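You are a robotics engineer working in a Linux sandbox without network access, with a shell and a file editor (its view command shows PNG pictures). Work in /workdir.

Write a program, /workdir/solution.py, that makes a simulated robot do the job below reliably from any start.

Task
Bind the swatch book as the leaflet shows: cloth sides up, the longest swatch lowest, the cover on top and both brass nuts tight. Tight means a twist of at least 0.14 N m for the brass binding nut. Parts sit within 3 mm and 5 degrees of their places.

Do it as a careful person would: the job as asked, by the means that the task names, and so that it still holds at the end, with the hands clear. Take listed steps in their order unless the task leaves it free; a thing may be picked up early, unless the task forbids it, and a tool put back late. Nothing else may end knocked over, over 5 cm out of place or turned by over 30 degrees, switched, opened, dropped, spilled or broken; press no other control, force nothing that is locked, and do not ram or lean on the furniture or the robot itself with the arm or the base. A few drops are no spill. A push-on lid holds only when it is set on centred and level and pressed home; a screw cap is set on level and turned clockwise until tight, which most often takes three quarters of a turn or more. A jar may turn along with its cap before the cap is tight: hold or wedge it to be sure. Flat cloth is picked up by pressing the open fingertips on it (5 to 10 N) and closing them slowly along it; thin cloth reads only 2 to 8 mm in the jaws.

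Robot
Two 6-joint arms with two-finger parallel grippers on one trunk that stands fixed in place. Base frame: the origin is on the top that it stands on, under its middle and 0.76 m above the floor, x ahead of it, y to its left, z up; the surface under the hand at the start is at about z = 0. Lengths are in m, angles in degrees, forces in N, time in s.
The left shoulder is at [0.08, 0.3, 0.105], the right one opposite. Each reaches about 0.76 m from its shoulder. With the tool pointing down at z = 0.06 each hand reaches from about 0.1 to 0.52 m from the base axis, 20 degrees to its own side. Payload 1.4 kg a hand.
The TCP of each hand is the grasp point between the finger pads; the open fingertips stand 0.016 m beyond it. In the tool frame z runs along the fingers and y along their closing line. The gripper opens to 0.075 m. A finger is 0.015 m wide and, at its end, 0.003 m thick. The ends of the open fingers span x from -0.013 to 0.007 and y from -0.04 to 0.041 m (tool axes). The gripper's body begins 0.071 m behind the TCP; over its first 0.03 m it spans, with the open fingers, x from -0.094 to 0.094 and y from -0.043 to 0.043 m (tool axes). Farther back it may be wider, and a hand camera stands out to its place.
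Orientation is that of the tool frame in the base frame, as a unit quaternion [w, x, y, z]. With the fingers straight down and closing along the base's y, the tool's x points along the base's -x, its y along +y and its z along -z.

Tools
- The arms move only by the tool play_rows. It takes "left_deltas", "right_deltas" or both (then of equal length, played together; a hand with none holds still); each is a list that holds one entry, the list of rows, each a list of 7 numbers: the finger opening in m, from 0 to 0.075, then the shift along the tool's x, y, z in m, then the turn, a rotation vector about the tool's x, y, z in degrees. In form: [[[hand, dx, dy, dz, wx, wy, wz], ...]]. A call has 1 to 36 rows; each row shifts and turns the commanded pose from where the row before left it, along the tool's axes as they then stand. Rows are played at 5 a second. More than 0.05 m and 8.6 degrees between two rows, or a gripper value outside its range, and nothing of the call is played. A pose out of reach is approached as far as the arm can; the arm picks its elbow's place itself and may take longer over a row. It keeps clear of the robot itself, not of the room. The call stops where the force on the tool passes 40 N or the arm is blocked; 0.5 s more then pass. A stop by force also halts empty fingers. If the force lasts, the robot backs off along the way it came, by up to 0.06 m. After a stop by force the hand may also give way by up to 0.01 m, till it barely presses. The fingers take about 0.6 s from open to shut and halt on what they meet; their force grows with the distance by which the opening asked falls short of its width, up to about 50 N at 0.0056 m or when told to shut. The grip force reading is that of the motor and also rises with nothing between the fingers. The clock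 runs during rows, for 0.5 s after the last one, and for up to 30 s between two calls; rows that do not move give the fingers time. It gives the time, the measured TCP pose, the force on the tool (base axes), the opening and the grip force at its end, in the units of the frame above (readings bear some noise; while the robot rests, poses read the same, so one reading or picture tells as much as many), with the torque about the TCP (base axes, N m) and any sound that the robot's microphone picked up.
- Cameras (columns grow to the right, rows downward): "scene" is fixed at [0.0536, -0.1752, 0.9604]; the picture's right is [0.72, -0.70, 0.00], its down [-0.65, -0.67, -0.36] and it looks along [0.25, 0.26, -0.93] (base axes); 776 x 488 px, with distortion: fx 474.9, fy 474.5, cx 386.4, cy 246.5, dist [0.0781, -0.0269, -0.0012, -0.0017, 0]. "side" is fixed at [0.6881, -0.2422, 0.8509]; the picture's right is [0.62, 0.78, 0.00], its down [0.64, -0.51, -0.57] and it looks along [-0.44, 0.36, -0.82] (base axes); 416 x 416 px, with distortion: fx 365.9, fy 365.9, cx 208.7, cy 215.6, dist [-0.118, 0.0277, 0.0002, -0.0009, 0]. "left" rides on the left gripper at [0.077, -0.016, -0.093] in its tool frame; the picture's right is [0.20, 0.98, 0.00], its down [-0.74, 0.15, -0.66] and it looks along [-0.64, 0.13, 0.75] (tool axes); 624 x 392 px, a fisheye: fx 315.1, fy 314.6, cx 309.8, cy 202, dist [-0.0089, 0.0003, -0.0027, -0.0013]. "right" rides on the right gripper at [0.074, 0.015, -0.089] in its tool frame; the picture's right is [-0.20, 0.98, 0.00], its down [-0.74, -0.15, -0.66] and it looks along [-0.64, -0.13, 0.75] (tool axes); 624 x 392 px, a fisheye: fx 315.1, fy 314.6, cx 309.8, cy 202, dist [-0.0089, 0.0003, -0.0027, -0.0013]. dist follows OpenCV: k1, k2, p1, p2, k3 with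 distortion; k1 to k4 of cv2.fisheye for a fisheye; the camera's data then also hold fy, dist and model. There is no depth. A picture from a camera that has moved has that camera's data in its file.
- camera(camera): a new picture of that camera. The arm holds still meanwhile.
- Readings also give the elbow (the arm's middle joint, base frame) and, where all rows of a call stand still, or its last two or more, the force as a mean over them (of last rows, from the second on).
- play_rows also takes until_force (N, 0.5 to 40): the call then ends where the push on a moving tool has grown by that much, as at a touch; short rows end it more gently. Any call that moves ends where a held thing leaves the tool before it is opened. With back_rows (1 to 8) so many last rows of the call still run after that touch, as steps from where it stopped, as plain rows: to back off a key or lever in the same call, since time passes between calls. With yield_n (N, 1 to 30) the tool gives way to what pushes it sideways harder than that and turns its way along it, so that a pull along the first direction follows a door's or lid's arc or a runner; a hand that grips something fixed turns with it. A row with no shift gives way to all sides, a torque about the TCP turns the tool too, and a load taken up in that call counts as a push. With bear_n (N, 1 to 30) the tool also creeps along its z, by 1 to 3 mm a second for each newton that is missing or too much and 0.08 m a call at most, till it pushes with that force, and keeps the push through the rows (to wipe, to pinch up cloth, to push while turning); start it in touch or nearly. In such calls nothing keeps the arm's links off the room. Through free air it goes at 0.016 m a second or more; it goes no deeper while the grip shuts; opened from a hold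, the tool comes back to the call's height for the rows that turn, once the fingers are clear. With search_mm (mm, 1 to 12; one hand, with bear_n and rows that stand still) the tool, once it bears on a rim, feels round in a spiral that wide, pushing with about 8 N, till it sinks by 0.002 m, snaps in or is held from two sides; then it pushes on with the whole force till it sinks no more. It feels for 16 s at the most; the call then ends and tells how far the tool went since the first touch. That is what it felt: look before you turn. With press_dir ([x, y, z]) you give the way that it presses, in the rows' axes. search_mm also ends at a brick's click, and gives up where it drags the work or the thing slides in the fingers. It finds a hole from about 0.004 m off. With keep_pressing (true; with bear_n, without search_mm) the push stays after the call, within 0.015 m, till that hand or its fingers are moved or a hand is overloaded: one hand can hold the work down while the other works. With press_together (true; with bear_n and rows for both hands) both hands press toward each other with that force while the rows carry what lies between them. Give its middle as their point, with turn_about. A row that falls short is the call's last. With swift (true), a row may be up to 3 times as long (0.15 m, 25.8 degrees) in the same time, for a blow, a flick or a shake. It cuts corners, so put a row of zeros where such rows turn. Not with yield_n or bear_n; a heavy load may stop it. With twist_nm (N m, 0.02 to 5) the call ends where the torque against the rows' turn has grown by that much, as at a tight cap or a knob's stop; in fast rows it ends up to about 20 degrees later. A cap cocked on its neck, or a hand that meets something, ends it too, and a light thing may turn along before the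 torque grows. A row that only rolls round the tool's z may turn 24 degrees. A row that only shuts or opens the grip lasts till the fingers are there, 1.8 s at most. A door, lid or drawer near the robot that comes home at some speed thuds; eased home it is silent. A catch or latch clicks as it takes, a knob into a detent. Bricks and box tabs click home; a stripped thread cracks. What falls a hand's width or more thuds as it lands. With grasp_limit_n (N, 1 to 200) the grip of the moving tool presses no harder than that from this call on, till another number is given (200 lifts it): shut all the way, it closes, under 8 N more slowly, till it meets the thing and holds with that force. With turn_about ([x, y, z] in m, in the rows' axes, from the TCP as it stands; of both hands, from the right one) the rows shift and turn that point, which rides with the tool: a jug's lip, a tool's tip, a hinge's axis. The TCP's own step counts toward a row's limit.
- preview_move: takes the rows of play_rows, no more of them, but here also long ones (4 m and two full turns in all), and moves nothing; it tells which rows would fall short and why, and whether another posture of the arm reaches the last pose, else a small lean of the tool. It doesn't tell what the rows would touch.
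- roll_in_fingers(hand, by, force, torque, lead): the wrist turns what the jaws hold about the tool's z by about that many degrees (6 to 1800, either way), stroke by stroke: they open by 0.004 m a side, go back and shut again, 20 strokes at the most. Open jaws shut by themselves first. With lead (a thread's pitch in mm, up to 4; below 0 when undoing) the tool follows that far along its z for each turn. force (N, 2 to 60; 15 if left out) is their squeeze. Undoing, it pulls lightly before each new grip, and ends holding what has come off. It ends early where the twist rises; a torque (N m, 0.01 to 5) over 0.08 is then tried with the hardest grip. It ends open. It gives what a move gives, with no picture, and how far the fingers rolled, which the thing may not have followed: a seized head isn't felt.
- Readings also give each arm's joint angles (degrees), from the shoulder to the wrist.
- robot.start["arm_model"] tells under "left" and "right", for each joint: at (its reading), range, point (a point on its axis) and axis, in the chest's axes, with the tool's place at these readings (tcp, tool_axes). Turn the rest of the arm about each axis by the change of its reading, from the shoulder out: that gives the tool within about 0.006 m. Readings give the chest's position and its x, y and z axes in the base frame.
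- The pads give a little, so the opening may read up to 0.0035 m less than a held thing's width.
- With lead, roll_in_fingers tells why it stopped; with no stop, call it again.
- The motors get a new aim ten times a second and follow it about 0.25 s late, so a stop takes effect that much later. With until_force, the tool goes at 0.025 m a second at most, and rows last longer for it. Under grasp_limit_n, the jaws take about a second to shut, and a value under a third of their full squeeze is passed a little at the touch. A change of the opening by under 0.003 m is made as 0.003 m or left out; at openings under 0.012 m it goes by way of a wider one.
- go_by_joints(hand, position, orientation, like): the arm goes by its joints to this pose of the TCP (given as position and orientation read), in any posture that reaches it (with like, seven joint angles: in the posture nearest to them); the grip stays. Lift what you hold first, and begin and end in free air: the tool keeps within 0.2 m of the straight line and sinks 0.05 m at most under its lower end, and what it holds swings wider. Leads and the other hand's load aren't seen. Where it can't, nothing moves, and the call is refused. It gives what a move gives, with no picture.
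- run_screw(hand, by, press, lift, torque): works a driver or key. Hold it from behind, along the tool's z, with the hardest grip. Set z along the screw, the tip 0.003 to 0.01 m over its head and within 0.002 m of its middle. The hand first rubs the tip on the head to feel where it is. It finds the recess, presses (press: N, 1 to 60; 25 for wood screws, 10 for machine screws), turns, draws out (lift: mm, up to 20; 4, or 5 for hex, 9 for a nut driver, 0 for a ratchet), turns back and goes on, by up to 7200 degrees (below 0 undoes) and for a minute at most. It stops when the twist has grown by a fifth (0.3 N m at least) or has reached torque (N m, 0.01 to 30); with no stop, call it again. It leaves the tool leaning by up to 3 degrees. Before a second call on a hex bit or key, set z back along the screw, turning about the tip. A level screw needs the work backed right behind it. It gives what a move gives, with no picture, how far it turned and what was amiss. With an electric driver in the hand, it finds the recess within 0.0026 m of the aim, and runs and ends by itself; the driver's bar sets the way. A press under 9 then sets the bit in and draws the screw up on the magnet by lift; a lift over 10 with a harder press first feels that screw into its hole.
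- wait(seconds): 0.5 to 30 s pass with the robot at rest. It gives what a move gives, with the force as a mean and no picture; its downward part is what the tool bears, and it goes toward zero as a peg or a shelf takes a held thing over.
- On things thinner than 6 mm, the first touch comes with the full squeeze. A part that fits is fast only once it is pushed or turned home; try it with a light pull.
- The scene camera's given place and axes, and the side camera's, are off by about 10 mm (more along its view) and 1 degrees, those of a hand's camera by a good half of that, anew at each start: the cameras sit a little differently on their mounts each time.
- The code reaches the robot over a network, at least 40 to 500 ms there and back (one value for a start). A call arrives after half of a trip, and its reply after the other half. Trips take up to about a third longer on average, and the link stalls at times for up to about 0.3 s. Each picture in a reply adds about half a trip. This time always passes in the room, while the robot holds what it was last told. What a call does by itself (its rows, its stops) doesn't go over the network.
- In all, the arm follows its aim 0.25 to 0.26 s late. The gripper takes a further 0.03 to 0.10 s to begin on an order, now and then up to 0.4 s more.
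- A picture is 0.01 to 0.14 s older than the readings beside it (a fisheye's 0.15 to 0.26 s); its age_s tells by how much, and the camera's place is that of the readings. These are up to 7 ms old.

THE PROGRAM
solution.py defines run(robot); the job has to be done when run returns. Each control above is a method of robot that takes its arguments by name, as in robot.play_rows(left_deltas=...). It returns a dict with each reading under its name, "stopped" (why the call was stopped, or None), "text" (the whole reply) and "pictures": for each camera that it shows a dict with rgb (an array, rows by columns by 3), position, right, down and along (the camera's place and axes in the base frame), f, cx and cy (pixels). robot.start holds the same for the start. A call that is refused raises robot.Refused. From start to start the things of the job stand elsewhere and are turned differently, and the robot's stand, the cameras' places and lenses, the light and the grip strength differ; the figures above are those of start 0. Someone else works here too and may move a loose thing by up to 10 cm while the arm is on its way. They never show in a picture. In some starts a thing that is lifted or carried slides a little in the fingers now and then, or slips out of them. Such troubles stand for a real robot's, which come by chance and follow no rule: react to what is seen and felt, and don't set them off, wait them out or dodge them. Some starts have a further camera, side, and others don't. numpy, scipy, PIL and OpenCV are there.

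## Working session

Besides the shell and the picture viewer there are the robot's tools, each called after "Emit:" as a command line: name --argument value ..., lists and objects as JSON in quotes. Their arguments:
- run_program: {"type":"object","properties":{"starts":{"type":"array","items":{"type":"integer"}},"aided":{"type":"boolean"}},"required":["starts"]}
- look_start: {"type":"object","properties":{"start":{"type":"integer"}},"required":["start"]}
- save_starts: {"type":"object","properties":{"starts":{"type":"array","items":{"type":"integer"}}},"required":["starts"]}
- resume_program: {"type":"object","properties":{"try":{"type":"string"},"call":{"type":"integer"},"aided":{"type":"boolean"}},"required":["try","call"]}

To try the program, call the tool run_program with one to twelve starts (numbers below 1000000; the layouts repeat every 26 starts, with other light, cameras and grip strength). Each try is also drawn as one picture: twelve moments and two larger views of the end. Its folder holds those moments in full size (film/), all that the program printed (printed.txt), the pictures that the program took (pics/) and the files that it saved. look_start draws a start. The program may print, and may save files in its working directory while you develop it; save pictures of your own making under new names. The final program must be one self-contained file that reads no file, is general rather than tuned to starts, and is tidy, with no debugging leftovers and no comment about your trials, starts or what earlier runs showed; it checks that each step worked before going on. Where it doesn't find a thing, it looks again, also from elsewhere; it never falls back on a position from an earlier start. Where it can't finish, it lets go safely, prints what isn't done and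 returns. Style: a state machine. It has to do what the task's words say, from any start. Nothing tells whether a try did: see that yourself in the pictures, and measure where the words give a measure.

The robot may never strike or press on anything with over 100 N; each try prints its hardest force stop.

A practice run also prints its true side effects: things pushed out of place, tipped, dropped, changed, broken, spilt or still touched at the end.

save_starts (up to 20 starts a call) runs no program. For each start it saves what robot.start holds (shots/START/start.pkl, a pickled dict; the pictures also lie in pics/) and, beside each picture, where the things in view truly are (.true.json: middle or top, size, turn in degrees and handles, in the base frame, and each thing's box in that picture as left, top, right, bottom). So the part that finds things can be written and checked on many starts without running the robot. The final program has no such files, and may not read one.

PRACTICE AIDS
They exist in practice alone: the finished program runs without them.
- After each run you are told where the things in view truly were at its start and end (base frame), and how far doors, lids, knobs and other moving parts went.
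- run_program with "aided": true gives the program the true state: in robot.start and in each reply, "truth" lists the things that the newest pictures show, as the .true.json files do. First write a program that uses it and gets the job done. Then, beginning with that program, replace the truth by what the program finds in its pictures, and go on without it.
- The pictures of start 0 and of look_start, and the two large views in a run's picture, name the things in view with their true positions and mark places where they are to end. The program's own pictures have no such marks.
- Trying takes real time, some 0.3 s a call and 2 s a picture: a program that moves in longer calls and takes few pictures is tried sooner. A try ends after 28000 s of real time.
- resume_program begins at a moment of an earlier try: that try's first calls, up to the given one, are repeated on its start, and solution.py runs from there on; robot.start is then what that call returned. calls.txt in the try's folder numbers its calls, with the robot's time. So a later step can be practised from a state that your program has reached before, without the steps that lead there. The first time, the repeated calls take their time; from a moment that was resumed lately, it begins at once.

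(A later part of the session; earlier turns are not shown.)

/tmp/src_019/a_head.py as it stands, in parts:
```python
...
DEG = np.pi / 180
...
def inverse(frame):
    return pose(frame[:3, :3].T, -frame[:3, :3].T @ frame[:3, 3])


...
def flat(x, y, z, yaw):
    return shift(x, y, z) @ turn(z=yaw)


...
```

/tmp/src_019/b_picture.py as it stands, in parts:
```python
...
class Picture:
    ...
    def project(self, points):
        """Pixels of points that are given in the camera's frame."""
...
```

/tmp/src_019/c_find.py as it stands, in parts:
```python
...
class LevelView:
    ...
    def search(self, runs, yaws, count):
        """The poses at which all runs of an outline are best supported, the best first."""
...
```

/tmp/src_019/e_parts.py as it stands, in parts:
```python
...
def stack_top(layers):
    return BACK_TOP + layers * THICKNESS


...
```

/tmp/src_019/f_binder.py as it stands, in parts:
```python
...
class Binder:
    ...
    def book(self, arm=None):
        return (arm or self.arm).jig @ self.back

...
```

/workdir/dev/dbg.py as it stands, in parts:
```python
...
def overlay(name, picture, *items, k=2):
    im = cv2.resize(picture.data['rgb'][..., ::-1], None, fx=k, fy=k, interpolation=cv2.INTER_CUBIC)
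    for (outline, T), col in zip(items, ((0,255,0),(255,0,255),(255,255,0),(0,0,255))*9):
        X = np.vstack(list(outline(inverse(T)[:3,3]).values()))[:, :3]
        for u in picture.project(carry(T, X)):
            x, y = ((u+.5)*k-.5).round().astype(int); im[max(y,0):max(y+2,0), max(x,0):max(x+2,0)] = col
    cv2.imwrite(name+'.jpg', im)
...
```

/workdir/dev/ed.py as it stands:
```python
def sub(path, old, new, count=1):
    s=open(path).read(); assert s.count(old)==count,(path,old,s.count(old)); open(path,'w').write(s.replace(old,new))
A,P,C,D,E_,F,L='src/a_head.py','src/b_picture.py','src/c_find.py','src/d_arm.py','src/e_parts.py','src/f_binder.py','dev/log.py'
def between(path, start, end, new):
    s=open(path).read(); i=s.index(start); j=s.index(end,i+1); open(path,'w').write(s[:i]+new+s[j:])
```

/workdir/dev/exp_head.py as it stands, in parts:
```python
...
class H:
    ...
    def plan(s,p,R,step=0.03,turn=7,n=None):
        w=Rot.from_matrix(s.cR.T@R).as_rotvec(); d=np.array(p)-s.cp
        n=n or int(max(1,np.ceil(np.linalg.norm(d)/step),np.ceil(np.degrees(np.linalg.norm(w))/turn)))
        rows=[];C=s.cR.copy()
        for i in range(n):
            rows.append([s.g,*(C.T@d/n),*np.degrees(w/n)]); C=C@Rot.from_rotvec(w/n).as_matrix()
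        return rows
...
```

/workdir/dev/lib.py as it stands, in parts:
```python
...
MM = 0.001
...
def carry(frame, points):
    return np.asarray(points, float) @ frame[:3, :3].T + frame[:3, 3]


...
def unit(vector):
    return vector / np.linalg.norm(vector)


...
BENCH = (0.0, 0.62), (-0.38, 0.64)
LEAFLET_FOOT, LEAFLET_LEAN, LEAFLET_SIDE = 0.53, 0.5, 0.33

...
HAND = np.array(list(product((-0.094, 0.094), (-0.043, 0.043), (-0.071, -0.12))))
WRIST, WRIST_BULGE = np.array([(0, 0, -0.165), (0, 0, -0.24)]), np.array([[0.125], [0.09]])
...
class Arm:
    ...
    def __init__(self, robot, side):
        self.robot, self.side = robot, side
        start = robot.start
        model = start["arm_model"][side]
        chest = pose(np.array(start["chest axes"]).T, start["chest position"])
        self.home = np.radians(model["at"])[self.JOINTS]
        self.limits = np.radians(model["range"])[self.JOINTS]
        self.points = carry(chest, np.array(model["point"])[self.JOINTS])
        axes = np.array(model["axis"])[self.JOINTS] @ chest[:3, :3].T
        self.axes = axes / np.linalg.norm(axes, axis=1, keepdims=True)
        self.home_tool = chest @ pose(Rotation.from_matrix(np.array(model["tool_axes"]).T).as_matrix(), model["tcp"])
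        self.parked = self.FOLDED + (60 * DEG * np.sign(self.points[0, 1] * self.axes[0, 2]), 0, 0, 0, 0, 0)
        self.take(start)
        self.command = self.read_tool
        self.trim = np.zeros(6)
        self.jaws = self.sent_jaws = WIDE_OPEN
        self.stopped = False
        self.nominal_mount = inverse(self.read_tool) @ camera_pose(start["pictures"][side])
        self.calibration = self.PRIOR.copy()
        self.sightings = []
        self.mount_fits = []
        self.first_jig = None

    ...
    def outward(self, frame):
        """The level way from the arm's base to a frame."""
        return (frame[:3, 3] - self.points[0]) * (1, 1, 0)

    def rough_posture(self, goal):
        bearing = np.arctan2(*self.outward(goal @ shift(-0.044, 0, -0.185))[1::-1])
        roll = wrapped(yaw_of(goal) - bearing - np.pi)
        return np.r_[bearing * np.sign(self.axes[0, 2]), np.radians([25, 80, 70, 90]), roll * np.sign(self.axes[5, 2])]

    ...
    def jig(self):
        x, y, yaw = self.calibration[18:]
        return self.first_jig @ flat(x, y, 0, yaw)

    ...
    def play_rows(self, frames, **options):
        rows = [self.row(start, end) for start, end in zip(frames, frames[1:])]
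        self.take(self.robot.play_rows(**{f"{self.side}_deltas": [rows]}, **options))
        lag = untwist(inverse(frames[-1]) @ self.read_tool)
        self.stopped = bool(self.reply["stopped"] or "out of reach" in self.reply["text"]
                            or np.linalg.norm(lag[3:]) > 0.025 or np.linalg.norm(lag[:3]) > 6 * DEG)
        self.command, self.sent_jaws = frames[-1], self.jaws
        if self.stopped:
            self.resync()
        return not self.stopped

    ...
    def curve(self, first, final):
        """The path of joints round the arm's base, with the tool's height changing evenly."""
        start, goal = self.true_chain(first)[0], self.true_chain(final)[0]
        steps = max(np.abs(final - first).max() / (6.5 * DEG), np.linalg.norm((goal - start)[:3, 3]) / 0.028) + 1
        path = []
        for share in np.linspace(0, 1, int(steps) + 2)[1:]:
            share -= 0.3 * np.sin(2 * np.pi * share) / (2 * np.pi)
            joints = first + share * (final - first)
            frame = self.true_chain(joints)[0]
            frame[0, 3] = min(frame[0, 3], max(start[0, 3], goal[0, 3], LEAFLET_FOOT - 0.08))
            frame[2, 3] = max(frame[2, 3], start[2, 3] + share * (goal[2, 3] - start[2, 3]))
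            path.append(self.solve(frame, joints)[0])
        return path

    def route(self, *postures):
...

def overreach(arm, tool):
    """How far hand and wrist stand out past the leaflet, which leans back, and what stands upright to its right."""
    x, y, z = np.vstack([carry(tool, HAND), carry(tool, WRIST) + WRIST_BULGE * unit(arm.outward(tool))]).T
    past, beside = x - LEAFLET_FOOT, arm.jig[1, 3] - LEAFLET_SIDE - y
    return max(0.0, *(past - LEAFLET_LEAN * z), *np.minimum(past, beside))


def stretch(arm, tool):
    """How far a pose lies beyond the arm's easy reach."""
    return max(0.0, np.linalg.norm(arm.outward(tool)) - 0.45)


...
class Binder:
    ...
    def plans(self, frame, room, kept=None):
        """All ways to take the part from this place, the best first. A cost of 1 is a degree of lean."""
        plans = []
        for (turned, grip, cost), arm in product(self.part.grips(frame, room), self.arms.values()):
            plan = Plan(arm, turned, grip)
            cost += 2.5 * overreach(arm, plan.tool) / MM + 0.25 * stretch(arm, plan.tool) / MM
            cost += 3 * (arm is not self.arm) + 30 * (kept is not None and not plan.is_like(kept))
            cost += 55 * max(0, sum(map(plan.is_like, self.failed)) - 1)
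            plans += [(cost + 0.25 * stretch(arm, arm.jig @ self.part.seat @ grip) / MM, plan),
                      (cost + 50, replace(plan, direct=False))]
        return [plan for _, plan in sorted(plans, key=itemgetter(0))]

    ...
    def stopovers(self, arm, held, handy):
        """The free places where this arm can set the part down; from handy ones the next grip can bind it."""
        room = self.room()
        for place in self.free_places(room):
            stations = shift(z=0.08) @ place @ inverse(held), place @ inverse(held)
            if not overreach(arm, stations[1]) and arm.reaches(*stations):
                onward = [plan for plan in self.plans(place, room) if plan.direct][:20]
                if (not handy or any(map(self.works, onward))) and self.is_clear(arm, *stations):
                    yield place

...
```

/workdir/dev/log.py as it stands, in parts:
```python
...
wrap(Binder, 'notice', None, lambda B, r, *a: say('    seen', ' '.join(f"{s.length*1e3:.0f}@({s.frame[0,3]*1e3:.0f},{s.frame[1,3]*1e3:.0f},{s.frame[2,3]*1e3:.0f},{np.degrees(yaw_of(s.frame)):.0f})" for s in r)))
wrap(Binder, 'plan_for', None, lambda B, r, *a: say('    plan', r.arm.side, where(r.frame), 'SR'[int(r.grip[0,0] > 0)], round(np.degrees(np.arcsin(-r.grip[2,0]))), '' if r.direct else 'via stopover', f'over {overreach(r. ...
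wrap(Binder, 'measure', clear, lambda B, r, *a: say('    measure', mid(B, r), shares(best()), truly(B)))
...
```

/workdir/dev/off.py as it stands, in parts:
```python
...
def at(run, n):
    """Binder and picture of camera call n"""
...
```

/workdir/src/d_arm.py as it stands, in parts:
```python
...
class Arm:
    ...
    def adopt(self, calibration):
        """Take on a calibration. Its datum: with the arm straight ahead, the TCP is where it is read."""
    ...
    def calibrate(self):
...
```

View /workdir/v/a.png

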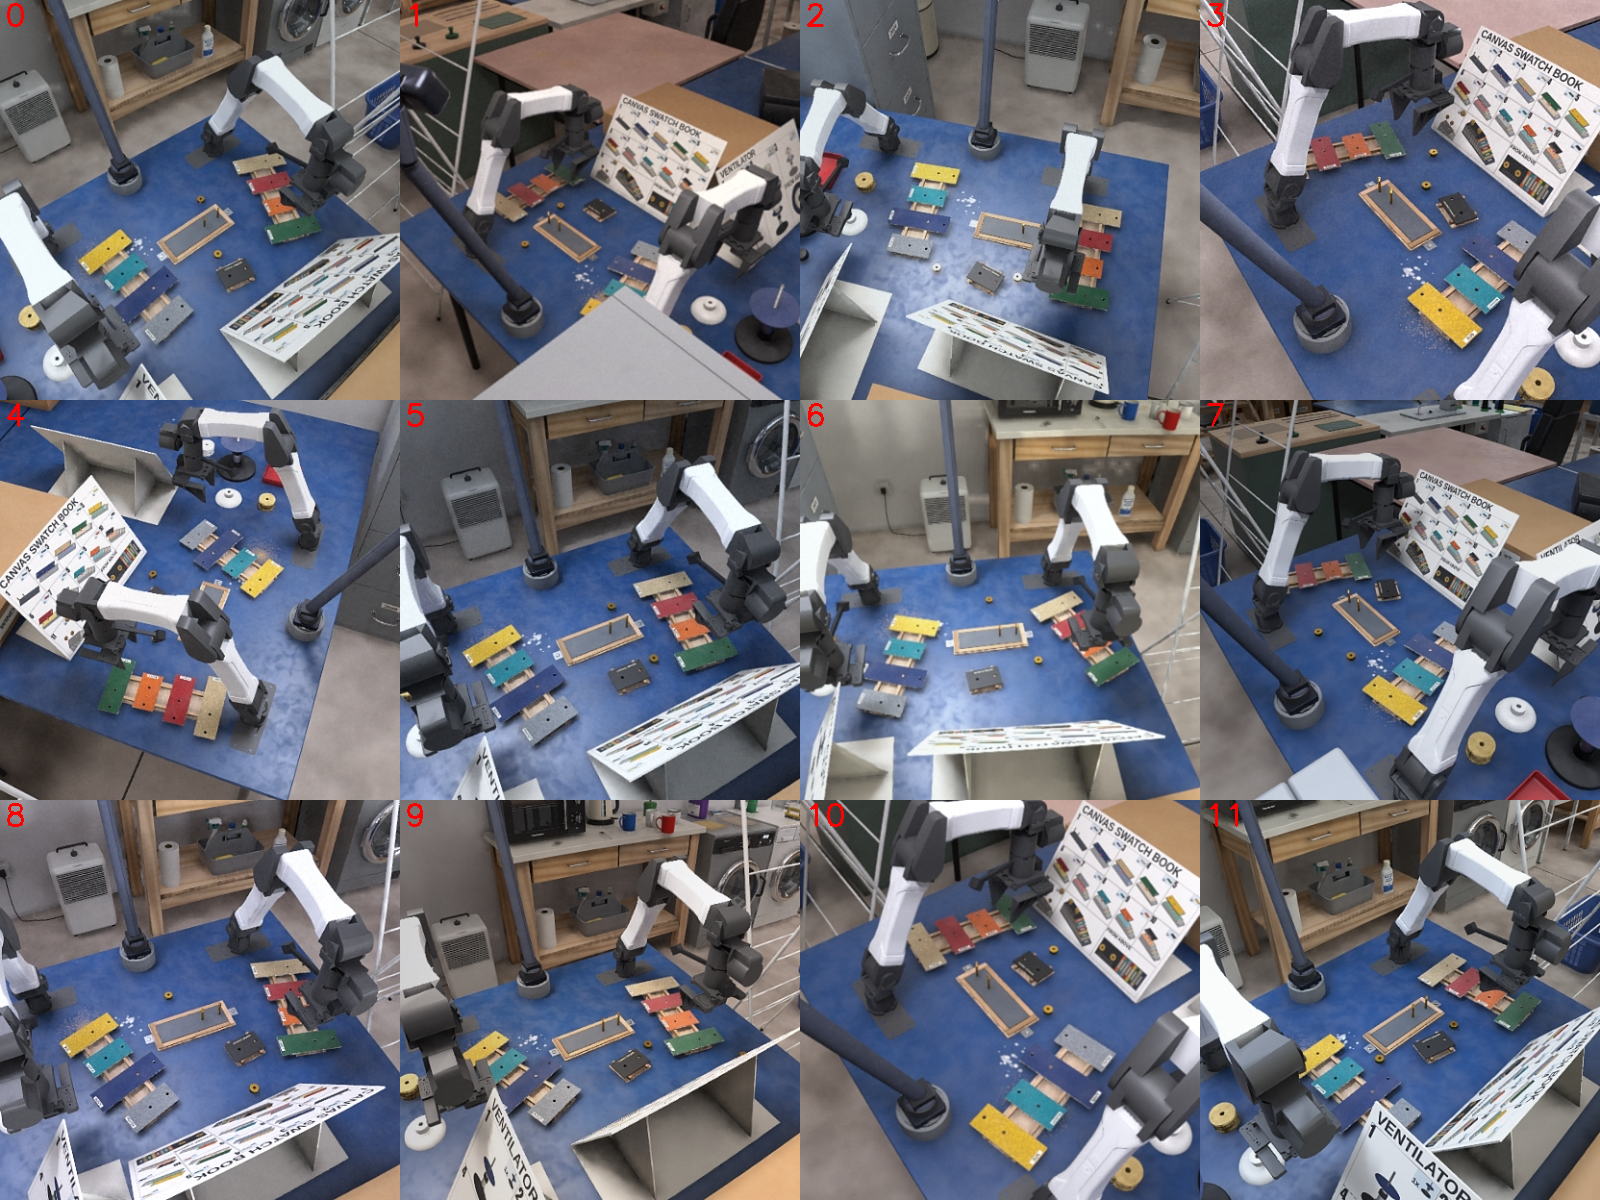

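```bash
cd /workdir && cat > /tmp/e3.py <<'EOF'
exec(open('/workdir/dev/ed.py').read())
sub(A,"LEAFLET_FOOT, LEAFLET_LEAN, LEAFLET_SIDE = 0.53, 0.5, 0.33","LEAFLET_FOOT, LEAFLET_LEAN, LEAFLET_END = 0.53, 0.5, (0.235, 0.27)")
between(E_,"def overreach(arm, tool):","def stretch(arm, tool):","")
sub(D,"""    def rough_posture(self, goal):""",'''    def overreach(self, tool):
        """How far hand and wrist stand out past the leaflet, which leans back, or what stands upright to its right."""
        x, y, z = np.vstack([carry(tool, HAND), carry(tool, WRIST) + WRIST_BULGE * unit(self.outward(tool))]).T
        lean = 0 if self.first_jig is None else np.interp(self.jig[1, 3] - y, LEAFLET_END, (LEAFLET_LEAN, 0))
        return max(0.0, *(x + self.caution - LEAFLET_FOOT - lean * z))

    def rough_posture(self, goal):''')
sub(D,"""        self.stopped = False
""","""        self.stopped, self.caution = False, 0.0
""")
sub(D,"""        self.command, self.sent_jaws = frames[-1], self.jaws
""","""        self.command, self.sent_jaws = frames[-1], self.jaws
        self.caution += 8 * MM * ("leant on" in self.reply["text"])
""")
sub(D,"""        path = []
        for share in np.linspace(0, 1, int(steps) + 2)[1:]:""","""        path, allowed = [], (self.overreach(start), self.overreach(goal))
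        for share in np.linspace(0, 1, int(steps) + 2)[1:]:""")
sub(D,"""            frame[0, 3] = min(frame[0, 3], max(start[0, 3], goal[0, 3], LEAFLET_FOOT - 0.08))
            frame[2, 3] = max(frame[2, 3], start[2, 3] + share * (goal[2, 3] - start[2, 3]))
""","""            frame[2, 3] = max(frame[2, 3], start[2, 3] + share * (goal[2, 3] - start[2, 3]))
            frame[0, 3] = min(frame[0, 3], max(start[0, 3], goal[0, 3], LEAFLET_FOOT - 0.08))
            frame[0, 3] -= max(0.0, self.overreach(frame) - np.interp(share, (0, 1), allowed))
""")
sub(D,'''with the tool's height changing evenly."""''','''with the tool's height changing evenly, clear of the leaflet."""''')
sub(F,"overreach(arm, plan.tool)","arm.overreach(plan.tool)")
sub(F,"overreach(arm, stations[1])","arm.overreach(stations[1])")
sub(L,"overreach(r.arm, r.tool)","r.arm.overreach(r.tool)")
EOF
python3 /tmp/e3.py; grep -n "overreach" dev/*.py | grep -v lib.py | cut -c1-100; awk '/line_up \[9\]/{f=1} f' runs/019_start56/log.txt | grep -v "turned\|run_down\|wind_back" | cut -c1-250 | head -75
```

```text
dev/log.py:55:wrap(Binder, 'plan_for', None, lambda B, r, *a: say('    plan', r.arm.side, where(r.fr
dev/plan1.py:41:                if overreach(pl.arm,pl.tool)>0: o+=f"!{overreach(pl.arm,pl.tool)*1e3
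 550.8 #387 line_up [9] left
    held  [0.6 -0.2 -0.3 | -0.0 -1.4 -0.0] at [-44.9 100.0 30.6 | -1.9 -0.3 -179.7] rim:36/48 bore:12/20 wall:18/22 op 19.7 TRUE(378 185 85 yaw -84 tilt 0) TRUE(473 -15 7 yaw -36 tilt 0)
    held  [0.6 -0.4 -0.3 | 0.3 -1.5 0.0] at [-14.0 6.5 24.3 | 0.2 0.1 157.2] rim:39/48 bore:17/20 wall:17/22 op 19.7 TRUE(284 153 78 yaw -107 tilt 1) TRUE(473 -15 7 yaw -36 tilt 0)
    book (282.6 106.2 0.0 yaw -90.8 tilt 0.0 0.0) back [-1.2 0.1 0.0 | 0.0 0.0 0.5] inner:0/0 outer:31/31 | spine:18/18 near:18/18 far:22/22 hole 0:6/20 hole 1:14/20 end:0/0 | post 0:17/32 post 1:30/32 BACK(279 61 yaw -90)
 555.3 #391 thread [9] left
    held  [0.6 -0.4 -0.2 | 0.5 -1.0 0.0] at [-0.7 0.4 14.6 | -0.5 0.3 157.3] rim:38/48 bore:18/20 wall:17/22 op 19.7 TRUE(280 141 68 yaw -107 tilt 1) TRUE(473 -15 7 yaw -36 tilt 0)
    book (282.6 106.2 0.0 yaw -90.8 tilt 0.0 0.0) back [3.2 -1.7 0.0 | 0.0 0.0 -0.0] inner:0/0 outer:25/25 | spine:4/5 near:22/22 far:3/25 hole 0:7/8 hole 1:7/20 end:2/2 | post 0:10/13 post 1:24/32 BACK(279 61 yaw -90)
    settled [-0.7 -0.2 0.1 | -0.1 0.0 -0.1] trim [-0.03 -0.07  0.07 -0.1  -0.01  0.05]
    held  [0.5 -0.4 -0.2 | 0.4 -0.6 0.0] at [0.4 0.4 10.6 | -0.8 -0.5 156.7] rim:36/48 bore:17/20 wall:16/22 op 19.7 TRUE(279 135 64 yaw -108 tilt 1) TRUE(473 -15 7 yaw -36 tilt 0)
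    held  [0.5 -0.4 -0.2 | 0.4 -0.8 0.0] at [0.7 0.4 10.6 | -0.9 -1.0 156.7] rim:39/48 bore:17/20 wall:17/22 op 19.7 TRUE(279 134 64 yaw -108 tilt 1) TRUE(473 -15 7 yaw -36 tilt 0)
    held  [0.5 -0.4 -0.2 | 0.4 -1.1 0.0] at [0.1 0.4 14.9 | 0.1 -0.3 156.7] rim:39/48 bore:17/20 wall:17/22 op 19.7 TRUE(279 135 68 yaw -108 tilt 1) TRUE(473 -15 7 yaw -36 tilt 0)
    book (282.5 105.9 0.0 yaw -90.7 tilt 0.0 0.0) back [3.2 -1.7 0.0 | 0.0 0.0 -0.0] inner:0/0 outer:39/39 | spine:3/4 near:13/23 far:17/25 hole 0:0/0 hole 1:5/20 end:5/6 | post 0:0/0 post 1:17/32 BACK(279 61 yaw -90)
    settled [-0.3 0.0 0.1 | 0.1 0.0 -0.1] trim [-0.01  0.03 -0.03 -0.05  0.06  0.05]
    held  [0.5 -0.4 -0.1 | 0.5 -0.6 0.0] at [0.5 -0.3 10.6 | -1.0 -0.2 156.6] rim:39/48 bore:17/20 wall:17/22 op 19.7 TRUE(278 135 64 yaw -108 tilt 1) TRUE(473 -15 7 yaw -36 tilt 0)
    held  [0.5 -0.4 -0.2 | 0.6 -0.7 0.0] at [0.6 0.2 10.6 | -1.3 -0.4 156.6] rim:37/48 bore:17/20 wall:17/22 op 19.7 TRUE(278 134 64 yaw -108 tilt 1) TRUE(473 -15 7 yaw -36 tilt 0)
    held  [0.5 -0.5 -0.2 | 0.4 -0.8 0.0] at [2.7 0.4 15.1 | -0.2 -0.6 156.6] rim:39/48 bore:18/20 wall:15/22 op 19.7 TRUE(279 132 68 yaw -108 tilt 1) TRUE(473 -15 7 yaw -36 tilt 0)
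    book (282.4 105.8 0.0 yaw -90.7 tilt 0.0 0.0) back [3.2 -1.7 0.0 | 0.0 0.0 -0.0] inner:0/0 outer:41/41 | spine:0/4 near:16/24 far:21/25 hole 0:0/0 hole 1:7/20 end:5/8 | post 0:0/0 post 1:20/32 BACK(279 60 yaw -90)
    settled [0.4 0.4 -0.2 | -0.0 0.1 -0.0] trim [-0.02  0.07 -0.07 -0.06  0.1   0.03]
    held  [0.5 -0.4 -0.2 | 0.2 -1.1 0.0] at [2.4 -0.9 10.5 | 0.1 -0.6 156.5] rim:38/48 bore:17/20 wall:15/22 op 19.7 TRUE(277 133 64 yaw -108 tilt 1) TRUE(473 -15 7 yaw -36 tilt 0)
    held  [0.5 -0.4 -0.2 | 0.3 -1.0 0.0] at [2.7 -0.8 10.7 | -0.6 -1.1 156.6] rim:36/48 bore:17/20 wall:14/22 op 19.7 TRUE(277 132 64 yaw -108 tilt 1) TRUE(473 -15 7 yaw -36 tilt 0)
    held  [0.5 -0.4 -0.3 | 0.1 -1.5 0.0] at [-1.4 0.9 14.7 | 0.6 -0.6 156.7] rim:39/48 bore:17/20 wall:16/22 op 19.7 TRUE(279 136 68 yaw -108 tilt 1) TRUE(473 -15 7 yaw -36 tilt 0)
    book (282.5 105.9 0.0 yaw -90.7 tilt 0.0 0.0) back [3.2 -1.7 0.0 | 0.0 0.0 -0.0] inner:0/0 outer:38/38 | spine:0/5 near:13/22 far:25/25 hole 0:0/6 hole 1:6/20 end:1/4 | post 0:0/0 post 1:17/32 BACK(279 60 yaw -90)
    settled [0.3 -0.1 -0.1 | -0.0 0.0 0.2] trim [ 0.   -0.01 -0.05 -0.04  0.    0.03]
    held  [0.5 -0.4 -0.2 | 0.0 -1.7 0.0] at [-2.3 1.4 6.5 | 0.3 -0.5 156.5] rim:39/48 bore:19/20 wall:14/22 op 19.6 TRUE(279 137 60 yaw -107 tilt 0) TRUE(473 -15 7 yaw -36 tilt 0)
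 608.4 #427 start_nut [9] left
    nut True (-1.6 2.4 6.6 yaw 0.0 tilt 0.0 0.0) in hand [0.44 1.25 5.88] rim:47/48 bore:17/20 wall:20/22 TRUE(280 136 59 yaw 47 tilt 0) TRUE(473 -15 7 yaw -36 tilt 0)
    nut True (-1.8 3.1 6.2 yaw -0.0 tilt 0.0 0.0) in hand [0.72 1.17 6.25] rim:47/48 bore:13/20 wall:17/22 TRUE(281 136 59 yaw -158 tilt 0) TRUE(473 -15 7 yaw -36 tilt 0)
    nut True (-1.7 3.1 5.5 yaw -0.0 tilt 0.0 0.0) in hand [0.92 0.95 5.96] rim:45/48 bore:13/20 wall:18/22 TRUE(281 136 58 yaw -5 tilt 0) TRUE(473 -15 7 yaw -36 tilt 0)
    nut True (-1.5 2.9 4.9 yaw -0.0 tilt 0.0 0.0) in hand [ 1.36 -0.22  6.11] rim:45/48 bore:19/20 wall:15/22 TRUE(280 136 57 yaw 147 tilt 0) TRUE(473 -15 7 yaw -36 tilt 0)
    nut True (-1.5 2.6 4.2 yaw -0.0 tilt 0.0 0.0) in hand [0.34 0.09 6.63] rim:45/48 bore:15/20 wall:18/22 TRUE(280 136 57 yaw -62 tilt 0) TRUE(473 -15 7 yaw -36 tilt 0)
    nut True (-1.5 2.9 3.9 yaw -0.0 tilt 0.0 0.0) in hand [ 1.31 -0.87  5.87] rim:44/48 bore:15/20 wall:19/22 TRUE(281 136 56 yaw 89 tilt 0) TRUE(473 -15 7 yaw -36 tilt 0)
    nut True (-1.7 2.7 3.4 yaw -0.0 tilt 0.0 0.0) in hand [ 0.46 -0.82  5.11] rim:44/48 bore:15/20 wall:19/22 TRUE(280 136 56 yaw -119 tilt 0) TRUE(473 -15 7 yaw -36 tilt 0)
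    nut True (-1.4 2.1 2.5 yaw 0.0 tilt 0.0 0.0) in hand [ 1.19 -0.4   6.14] rim:44/48 bore:18/20 wall:19/22 TRUE(280 136 55 yaw 32 tilt 0) TRUE(473 -15 7 yaw -36 tilt 0)
    nut True (-1.3 2.5 1.9 yaw 0.0 tilt 0.0 0.0) in hand [0.62 0.04 5.95] rim:46/48 bore:10/20 wall:19/22 TRUE(280 136 55 yaw -176 tilt 0) TRUE(473 -15 7 yaw -36 tilt 0)
 698.1 #454 tighten [9] left
    nut True (-1.2 2.6 1.2 yaw 0.0 tilt 0.0 0.0) in hand [ 1.09 -0.67  6.74] rim:47/48 bore:15/20 wall:16/22 TRUE(280 136 54 yaw -24 tilt 0) TRUE(473 -15 7 yaw -36 tilt 0)
 712.1 #458 tighten [9] left
    ! 459 play_rows {'grasp_limit_n': 200, 'twist_nm': 0.22} stopped in row 17 (left hand): the torque grew by the amount asked; the commanded pose is now the measured one
    nut True (-1.3 2.3 1.2 yaw -0.0 tilt 0.0 0.0) in hand [ 0.75 -0.26  5.91] rim:46/48 bore:17/20 wall:21/22 TRUE(280 136 54 yaw -114 tilt 0) TRUE(473 -15 7 yaw -36 tilt 0)
 722.5 #462 tighten [9] left
    ! 463 play_rows {'grasp_limit_n': 200, 'twist_nm': 0.22} stopped in row 4 (left hand): the torque grew by the amount asked; the commanded pose is now the measured one
 724.8 #463 check_nut [9] left
    nut True (-0.4 1.8 3.1 yaw -0.0 tilt 0.0 0.0) in hand [ 2.01 -0.61  4.25] rim:45/48 bore:17/20 wall:20/22 TRUE(280 137 54 yaw -118 tilt 0) TRUE(473 -15 7 yaw -36 tilt 0)
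    DONE the first nut
 728.3 #466 choose [10] left
    plan left (483.5 -16.2 14.0 yaw 90.0 tilt 0.0 0.0) S -20  over 0
 728.3 #467 approach [10] left
    seen 0@(475,-24,18,0)
    measure (474.1 -23.9 7.1 yaw 0.1 tilt 0.0 0.0) rim:48/48 bore:20/20 wall:22/22 TRUE(280 137 54 yaw -118 tilt 0) TRUE(473 -15 7 yaw -36 tilt 0)
    plan left (474.1 -23.9 14.1 yaw -45.0 tilt 0.0 0.0) S 20  over 0
 733.3 #470 approach [10] left
    seen 0@(472,-25,16,0)
    measure (473.2 -25.8 7.1 yaw 0.0 tilt 0.0 0.0) rim:48/48 bore:18/20 wall:18/22 TRUE(280 137 54 yaw -118 tilt 0) TRUE(473 -15 7 yaw -36 tilt 0)
    plan left (473.2 -25.8 14.1 yaw -45.0 tilt 0.0 0.0) S 20  over 0
 741.7 #473 grasp [10] left
    measure (474.2 -26.2 7.2 yaw -45.0 tilt 0.0 0.0) rim:48/48 bore:20/20 wall:16/22 TRUE(280 137 54 yaw -118 tilt 0) TRUE(473 -15 7 yaw -36 tilt 0)
 751.1 #478 line_up [10] left
    held  [0.1 0.4 -0.6 | 0.4 -0.9 0.0] at [99.2 195.3 32.9 | 0.8 -0.8 46.0] rim:37/48 bore:20/20 wall:3/22 op 19.5 TRUE(280 137 54 yaw -118 tilt 0) TRUE(472 -13 85 yaw -35 tilt 1)
    held  [-0.0 0.3 -0.6 | 0.2 -1.9 0.1] at [-13.1 7.6 23.7 | 1.2 -0.2 149.7] rim:39/48 bore:20/20 wall:1/22 op 19.5 TRUE(280 137 54 yaw -118 tilt 0) TRUE(284 96 78 yaw 68 tilt 1)
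    book (282.5 105.9 0.0 yaw -90.7 tilt 0.0 0.0) back [3.2 -1.7 0.0 | 0.0 0.0 -0.0] inner:0/0 outer:24/24 | spine:5/5 near:16/25 far:1/16 hole 0:0/0 hole 1:4/20 end:10/14 | post 1:16/32 BACK(280 60 yaw -90)
 758.4 #482 thread [10] left
    held  [0.3 0.4 -0.8 | 0.4 -3.2 0.1] at [-0.9 -0.3 13.5 | 2.0 -0.1 149.7] rim:45/48 bore:17/20 wall:4/22 op 19.5 TRUE(280 137 54 yaw -118 tilt 0) TRUE(278 85 68 yaw 68 tilt 1)
    book (282.7 105.6 0.0 yaw -90.7 tilt 0.0 0.0) back [3.2 -1.7 0.0 | 0.0 0.0 -0.0] inner:0/0 outer:29/29 | spine:8/8 near:20/25 far:11/16 hole 0:0/0 hole 1:3/18 end:14/14 | post 1:8/14 BACK(280 60 yaw -90)
    settled [0.2 0.2 0.4 | 0.0 -0.2 0.0] trim [-0.11  0.04 -0.13  0.14 -0.32 -0.68]
    held  [0.1 0.4 -0.7 | 0.3 -3.0 0.1] at [1.0 -0.1 9.6 | -0.5 -0.7 149.6] rim:40/48 bore:17/20 wall:2/22 op 19.5 TRUE(280 137 54 yaw -118 tilt 0) TRUE(277 83 64 yaw 68 tilt 3)
    held  [0.1 0.3 -0.7 | 0.3 -2.8 0.2] at [0.1 0.7 9.6 | -0.9 -1.0 149.7] rim:41/48 bore:17/20 wall:2/22 op 19.5 TRUE(280 137 54 yaw -118 tilt 0) TRUE(278 83 64 yaw 68 tilt 3)
    held  [0.3 0.4 -0.8 | 0.4 -3.5 0.2] at [0.2 0.6 14.8 | 0.5 -0.2 149.7] rim:44/48 bore:17/20 wall:3/22 op 19.5 TRUE(280 137 54 yaw -118 tilt 0) TRUE(278 83 69 yaw 68 tilt 2)
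    book (282.7 105.6 0.0 yaw -90.7 tilt 0.0 0.0) back [3.2 -1.7 0.0 | 0.0 0.0 -0.0] inner:0/0 outer:29/30 | spine:8/8 near:16/25 far:12/16 hole 0:0/0 hole 1:3/16 end:14/14 | post 1:14/17 BACK(280 60 yaw -90)
    settled [-0.4 -0.2 0.3 | -0.0 -0.3 -0.1] trim [-0.14  0.   -0.11  0.1  -0.43 -0.75]
    held  [0.1 0.3 -0.7 | 0.4 -3.1 0.2] at [0.0 0.1 9.5 | -0.6 -0.2 149.7] rim:40/48 bore:17/20 wall:2/22 op 19.5 TRUE(280 136 54 yaw -118 tilt 0) TRUE(277 84 64 yaw 68 tilt 3)
    held  [0.2 0.4 -0.8 | 0.3 -3.4 0.3] at [-0.1 0.3 9.5 | -0.3 -0.9 149.7] rim:43/48 bore:17/20 wall:3/22 op 19.5 TRUE(280 136 54 yaw -118 tilt 0) TRUE(277 84 64 yaw 68 tilt 3)
    held  [0.0 0.3 -0.6 | 0.3 -2.9 0.3] at [2.4 -1.1 14.2 | -1.0 -0.1 149.5] rim:42/48 bore:17/20 wall:2/22 op 19.5 TRUE(280 136 54 yaw -118 tilt 0) TRUE(277 82 69 yaw 68 tilt 3)
    book (282.7 105.5 0.0 yaw -90.7 tilt 0.0 0.0) back [3.2 -1.7 0.0 | 0.0 0.0 -0.0] inner:0/0 outer:31/31 | spine:7/7 near:25/25 far:14/16 hole 0:0/0 hole 1:0/11 end:14/14 | post 1:1/1 BACK(281 59 yaw -90)
    settled [0.4 0.1 -0.1 | 0.0 -0.0 0.1] trim [-0.2   0.08 -0.21  0.17 -0.22 -0.7 ]
    held  [0.2 0.4 -0.8 | 0.3 -3.4 0.3] at [3.6 -0.6 5.8 | 0.1 -0.6 149.7] rim:43/48 bore:17/20 wall:3/22 op 19.5 TRUE(280 137 54 yaw -118 tilt 0) TRUE(276 79 60 yaw 68 tilt 3)
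```

```bash
cd /workdir && sed -i 's/overreach(pl.arm,pl.tool)/pl.arm.overreach(pl.tool)/g' dev/plan1.py && cat >> dev/off.py <<'EOF'
_cp0=cp
def cp(run,n):
    name,B,n=_cp0(run,n)
    for a in B.arms.values():
        if not hasattr(a,'datum'):
            a.caution=0.0; a.adopt(Arm.PRIOR)
            if a.sightings or a.mount_fits: a.calibrate(); a.calibrate()
    return name,B,n
def crop(p,X,*items,k=5,r=70):
    overlay('/tmp/ov',p,*items,k=k); im=cv2.imread('/tmp/ov.jpg'); u=(p.project(X)*k).astype(int); r*=k
    im=cv2.copyMakeBorder(im,r,r,r,r,cv2.BORDER_CONSTANT); return im[max(0,u[1]):u[1]+2*r,max(0,u[0]):u[0]+2*r]
def sheet(ims,cols=3,name='a'):
    h,w=ims[0].shape[:2]; ims=[cv2.resize(i,(w,h)) for i in ims]
    while len(ims)%cols: ims.append(ims[0]*0)
    cv2.imwrite(f'/workdir/v/{name}.png',np.vstack([np.hstack(ims[i:i+cols]) for i in range(0,len(ims),cols)]))
EOF
cat > /tmp/t.py <<'EOF'
exec(open('/workdir/dev/off.py').read())
ims=[]
for n in (391,393,401,482,484):
    B,p=at('019_start56',n); B.back=flat(-1.2*MM,.1*MM,0,.5*DEG); c=inverse(p.eye)@B.book()
    ims.append(crop(p,carry(c,(0,0,.05)),(partial(posts_outline,stack_top(9),(0,1)),c),k=3,r=90))
sheet(ims)
EOF
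python3 /tmp/t.py
```

```text
(no output)
```

View /workdir/v/a.png

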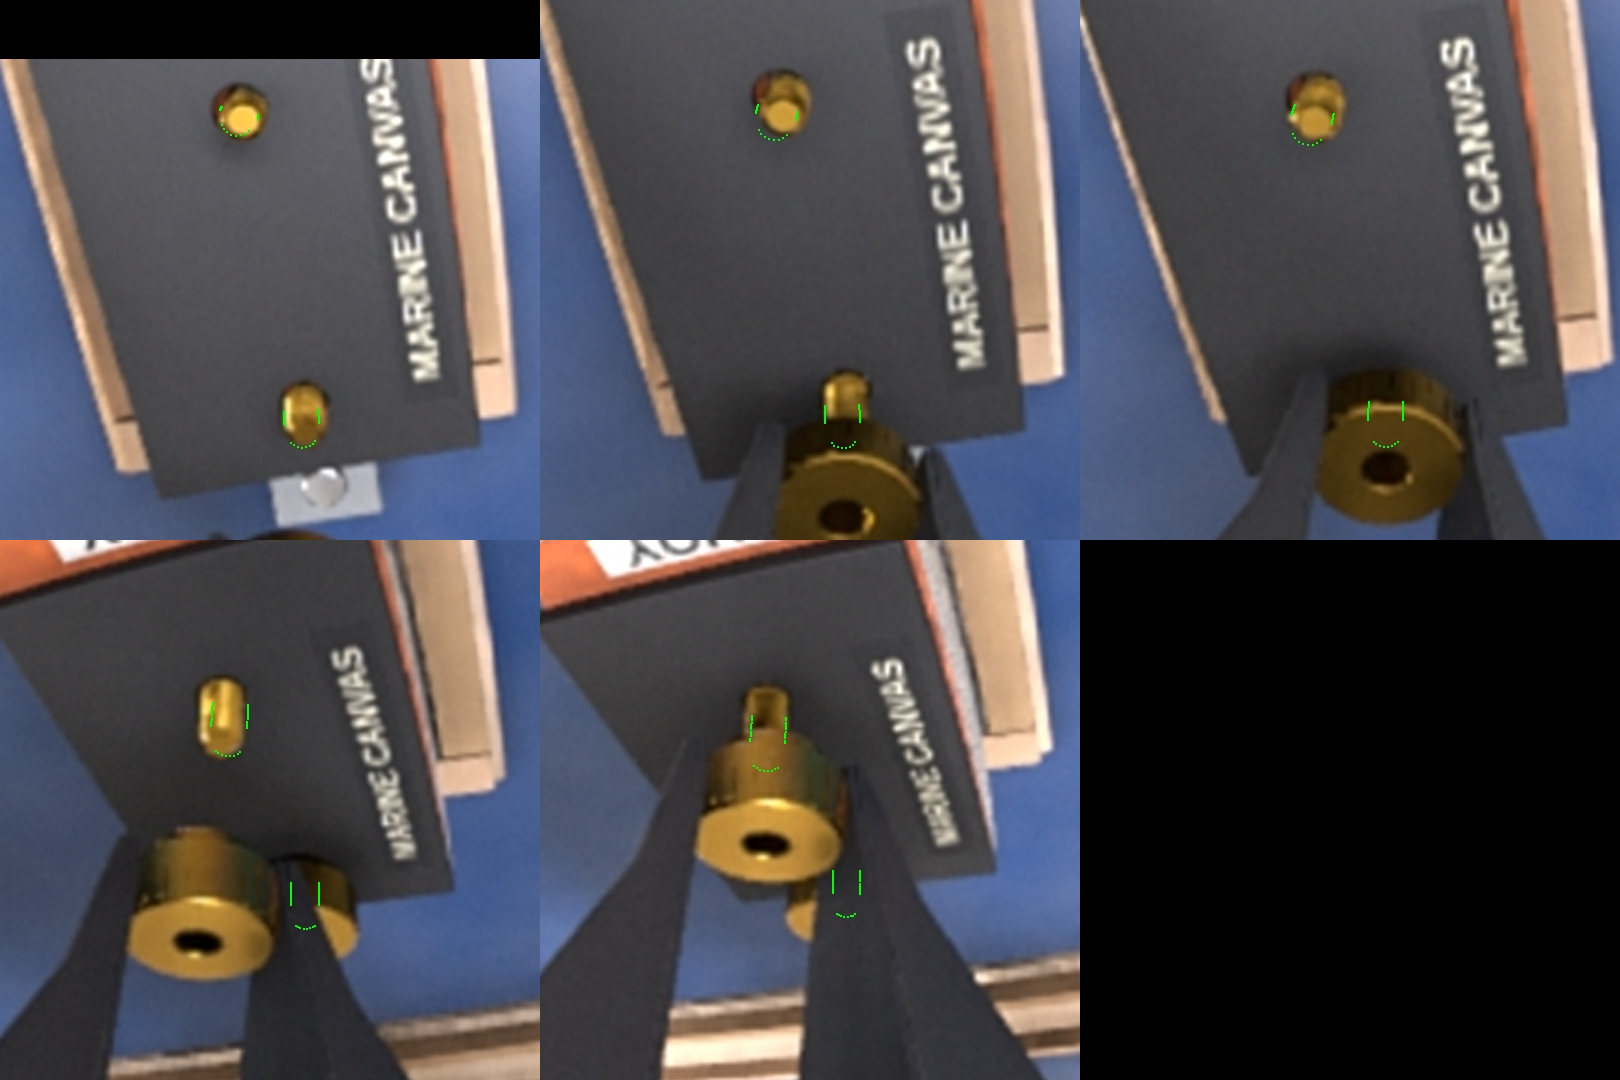

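```bash
cd /workdir && cat > dev/t33.py <<'EOF'
import re,glob,sys,numpy as np
rows=[]
for d in sorted(glob.glob(f'/workdir/runs/{sys.argv[1]}_*')):
    state=None; eps=[]; cur=None
    for l in open(d+'/log.txt'):
        m=re.match(r' *[\d.]+ #(\d+) (\w+) \[(\d+)\] (\w+)',l)
        if m:
            state=m[2]
            if state=='line_up': cur=dict(run=d.split('/')[-1],n=int(m[1]),k=int(m[3]),side=m[4],b=[],held=0,at=None,end=None); eps.append(cur)
            elif cur and state not in('thread',) and cur['end'] is None: cur['end']=state
        elif cur and cur['end'] is None:
            m=re.search(r'back \[(\S+) (\S+) \S+ \| \S+ \S+ (\S+)\].*\| (post.*?)( BACK|$)',l)
            if m: cur['b'].append((float(m[1]),float(m[2]),m[4].replace('post ','')))
            m=re.search(r'held .* at \[(\S+) (\S+) (\S+)',l)
            if m and state=='thread': cur['held']+=1; cur['at']=[float(x) for x in m.groups()]
    rows+=eps
print(len(rows),'first go',sum(r['held']==2 for r in rows),'wiggle',sum(r['held']==3 for r in rows),'more',sum(r['held']>3 for r in rows))
for kind in (0,1):
    R=[r for r in rows if (r['k']>=9)==kind and len(r['b'])>1]
    j=np.array([np.hypot(r['b'][1][0]-r['b'][0][0],r['b'][1][1]-r['b'][0][1]) for r in R]); print('nut' if kind else 'plate',len(R),'jump pct',np.percentile(j,[50,75,90,97,100]).round(1),'first',sum(r['held']==2 for r in R),'wiggle',sum(r['held']==3 for r in R))
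for r in rows:
    if len(r['b'])>1 and (r['held']>3 or np.hypot(r['b'][1][0]-r['b'][0][0],r['b'][1][1]-r['b'][0][1])>1.6): print(r['run'],r['n'],r['k'],r['side'][0],r['held'],r['at'],r['end'],r['b'][:3])
EOF
python3 dev/t33.py '01[69]' | cut -c1-230
```

```text
252 first go 220 wiggle 6 more 21
plate 203 jump pct [0. 0. 0. 0. 0.] first 182 wiggle 5
nut 44 jump pct [0.  0.4 0.8 2.9 4.8] first 38 wiggle 1
016_start31 203 5 r 12 [2.4, 1.1, 16.2] lay_down [(-1.0, 0.5, '0:28/32 1:27/32'), (-1.0, 0.5, '0:0/0 1:0/0'), (-1.0, 0.5, '0:0/0 1:0/0')]
016_start32 137 3 r 5 [1.3, -0.1, 27.4] lay_down [(-3.8, 3.5, '0:24/32 1:27/32'), (-3.8, 3.5, '0:0/0 1:0/0'), (-3.8, 3.5, '0:0/0 1:0/0')]
016_start32 268 6 r 18 [0.0, 2.2, 25.3] recover [(-2.9, 4.7, '0:23/32 1:30/32'), (-2.9, 4.7, '0:0/0 1:0/0'), (-2.9, 4.7, '0:0/0 1:0/0')]
016_start35 199 5 r 11 [2.3, -0.5, 18.9] lay_down [(-0.5, -0.3, '0:30/32 1:29/32'), (-0.5, -0.3, '0:0/0 1:0/0'), (-0.5, -0.3, '0:0/0 1:0/0')]
016_start39 186 6 r 6 [0.6, -0.1, 13.2] lay_down [(0.8, 2.1, '0:25/30 1:30/31'), (0.8, 2.1, '0:0/0 1:0/0'), (0.8, 2.1, '0:0/0 1:0/0')]
016_start42 213 5 l 8 [-1.9, 0.7, 19.6] lay_down [(0.6, 0.6, '0:22/32 1:30/32'), (0.6, 0.6, '0:0/0 1:0/0'), (0.6, 0.6, '0:0/0 1:0/0')]
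019_start56 179 1 l 5 [0.1, 0.7, 38.2] lay_down [(0.2, 1.5, '0:20/32 1:21/32'), (0.2, 1.5, '0:0/0 1:0/0'), (0.2, 1.5, '0:0/0 1:0/0')]
019_start56 387 9 l 11 [-2.3, 1.4, 6.5] start_nut [(-1.2, 0.1, '0:17/32 1:30/32'), (3.2, -1.7, '0:10/13 1:24/32'), (3.2, -1.7, '0:0/0 1:17/32')]
019_start56 478 10 l 8 [3.6, -0.6, 5.8] start_nut [(3.2, -1.7, '1:16/32'), (3.2, -1.7, '1:8/14'), (3.2, -1.7, '1:14/17')]
019_start57 386 9 l 9 [0.3, -1.5, 5.0] start_nut [(0.2, 1.0, '0:18/32 1:17/32'), (3.5, -0.3, '0:12/12 1:18/32'), (3.5, -0.3, '0:0/0 1:17/32')]
019_start58 83 0 r 5 [-0.4, -0.1, 38.4] lay_down [(1.1, 0.1, '0:22/25 1:32/32'), (1.1, 0.1, '0:0/0 1:0/0'), (1.1, 0.1, '0:0/0 1:0/0')]
019_start58 121 1 l 8 [-1.6, 1.0, 35.7] lay_down [(3.2, 0.8, '0:28/32 1:27/32'), (3.2, 0.8, '0:0/0 1:0/0'), (3.2, 0.8, '0:0/0 1:0/0')]
019_start58 193 3 r 12 [2.6, 0.3, 28.8] lay_down [(-2.0, 2.0, '0:25/31 1:32/32'), (-2.0, 2.0, '0:0/0 1:0/0'), (-2.0, 2.0, '0:0/0 1:0/0')]
019_start58 280 5 r 12 [1.0, 0.8, 19.5] lay_down [(0.5, 1.9, '0:30/32 1:27/32'), (0.5, 1.9, '0:0/0 1:0/0'), (0.5, 1.9, '0:0/0 1:0/0')]
019_start58 341 6 r 18 [-1.7, 3.8, 22.3] recover [(-1.0, 3.5, '0:25/32 1:31/32'), (-1.0, 3.5, '0:0/0 1:0/0'), (-1.0, 3.5, '0:0/0 1:0/0')]
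019_start58 428 6 r 11 [2.6, -0.8, 15.0] lay_down [(-1.1, 2.6, '0:24/32 1:32/32'), (-1.1, 2.6, '0:0/0 1:0/0'), (-1.1, 2.6, '0:0/0 1:0/0')]
019_start61 349 10 l 5 [1.4, -0.4, 7.3] start_nut [(-0.7, 1.3, '1:22/32'), (-0.7, 1.3, '1:10/19'), (-0.7, 1.3, '1:10/20')]
019_start62 181 5 l 8 [-2.6, 1.3, 19.4] lay_down [(2.1, -1.0, '0:28/32 1:31/32'), (2.1, -1.0, '0:0/0 1:0/0'), (2.1, -1.0, '0:0/0 1:0/0')]
019_start64 230 5 r 5 [0.9, -0.2, 20.0] lay_down [(-1.5, 1.4, '0:25/32 1:27/32'), (-1.5, 1.4, '0:0/0 1:0/0'), (-1.5, 1.4, '0:0/0 1:0/0')]
019_start64 401 10 l 8 [2.2, -1.6, 6.3] start_nut [(-2.3, 1.4, '1:18/32'), (-2.3, 1.4, '1:0/0'), (-2.3, 1.4, '1:0/0')]
019_start72 300 8 l 5 [0.1, 0.5, 8.4] lay_down [(0.8, -1.0, '0:24/32 1:25/32'), (0.8, -1.0, '0:0/0 1:0/0'), (0.8, -1.0, '0:0/0 1:0/0')]
```

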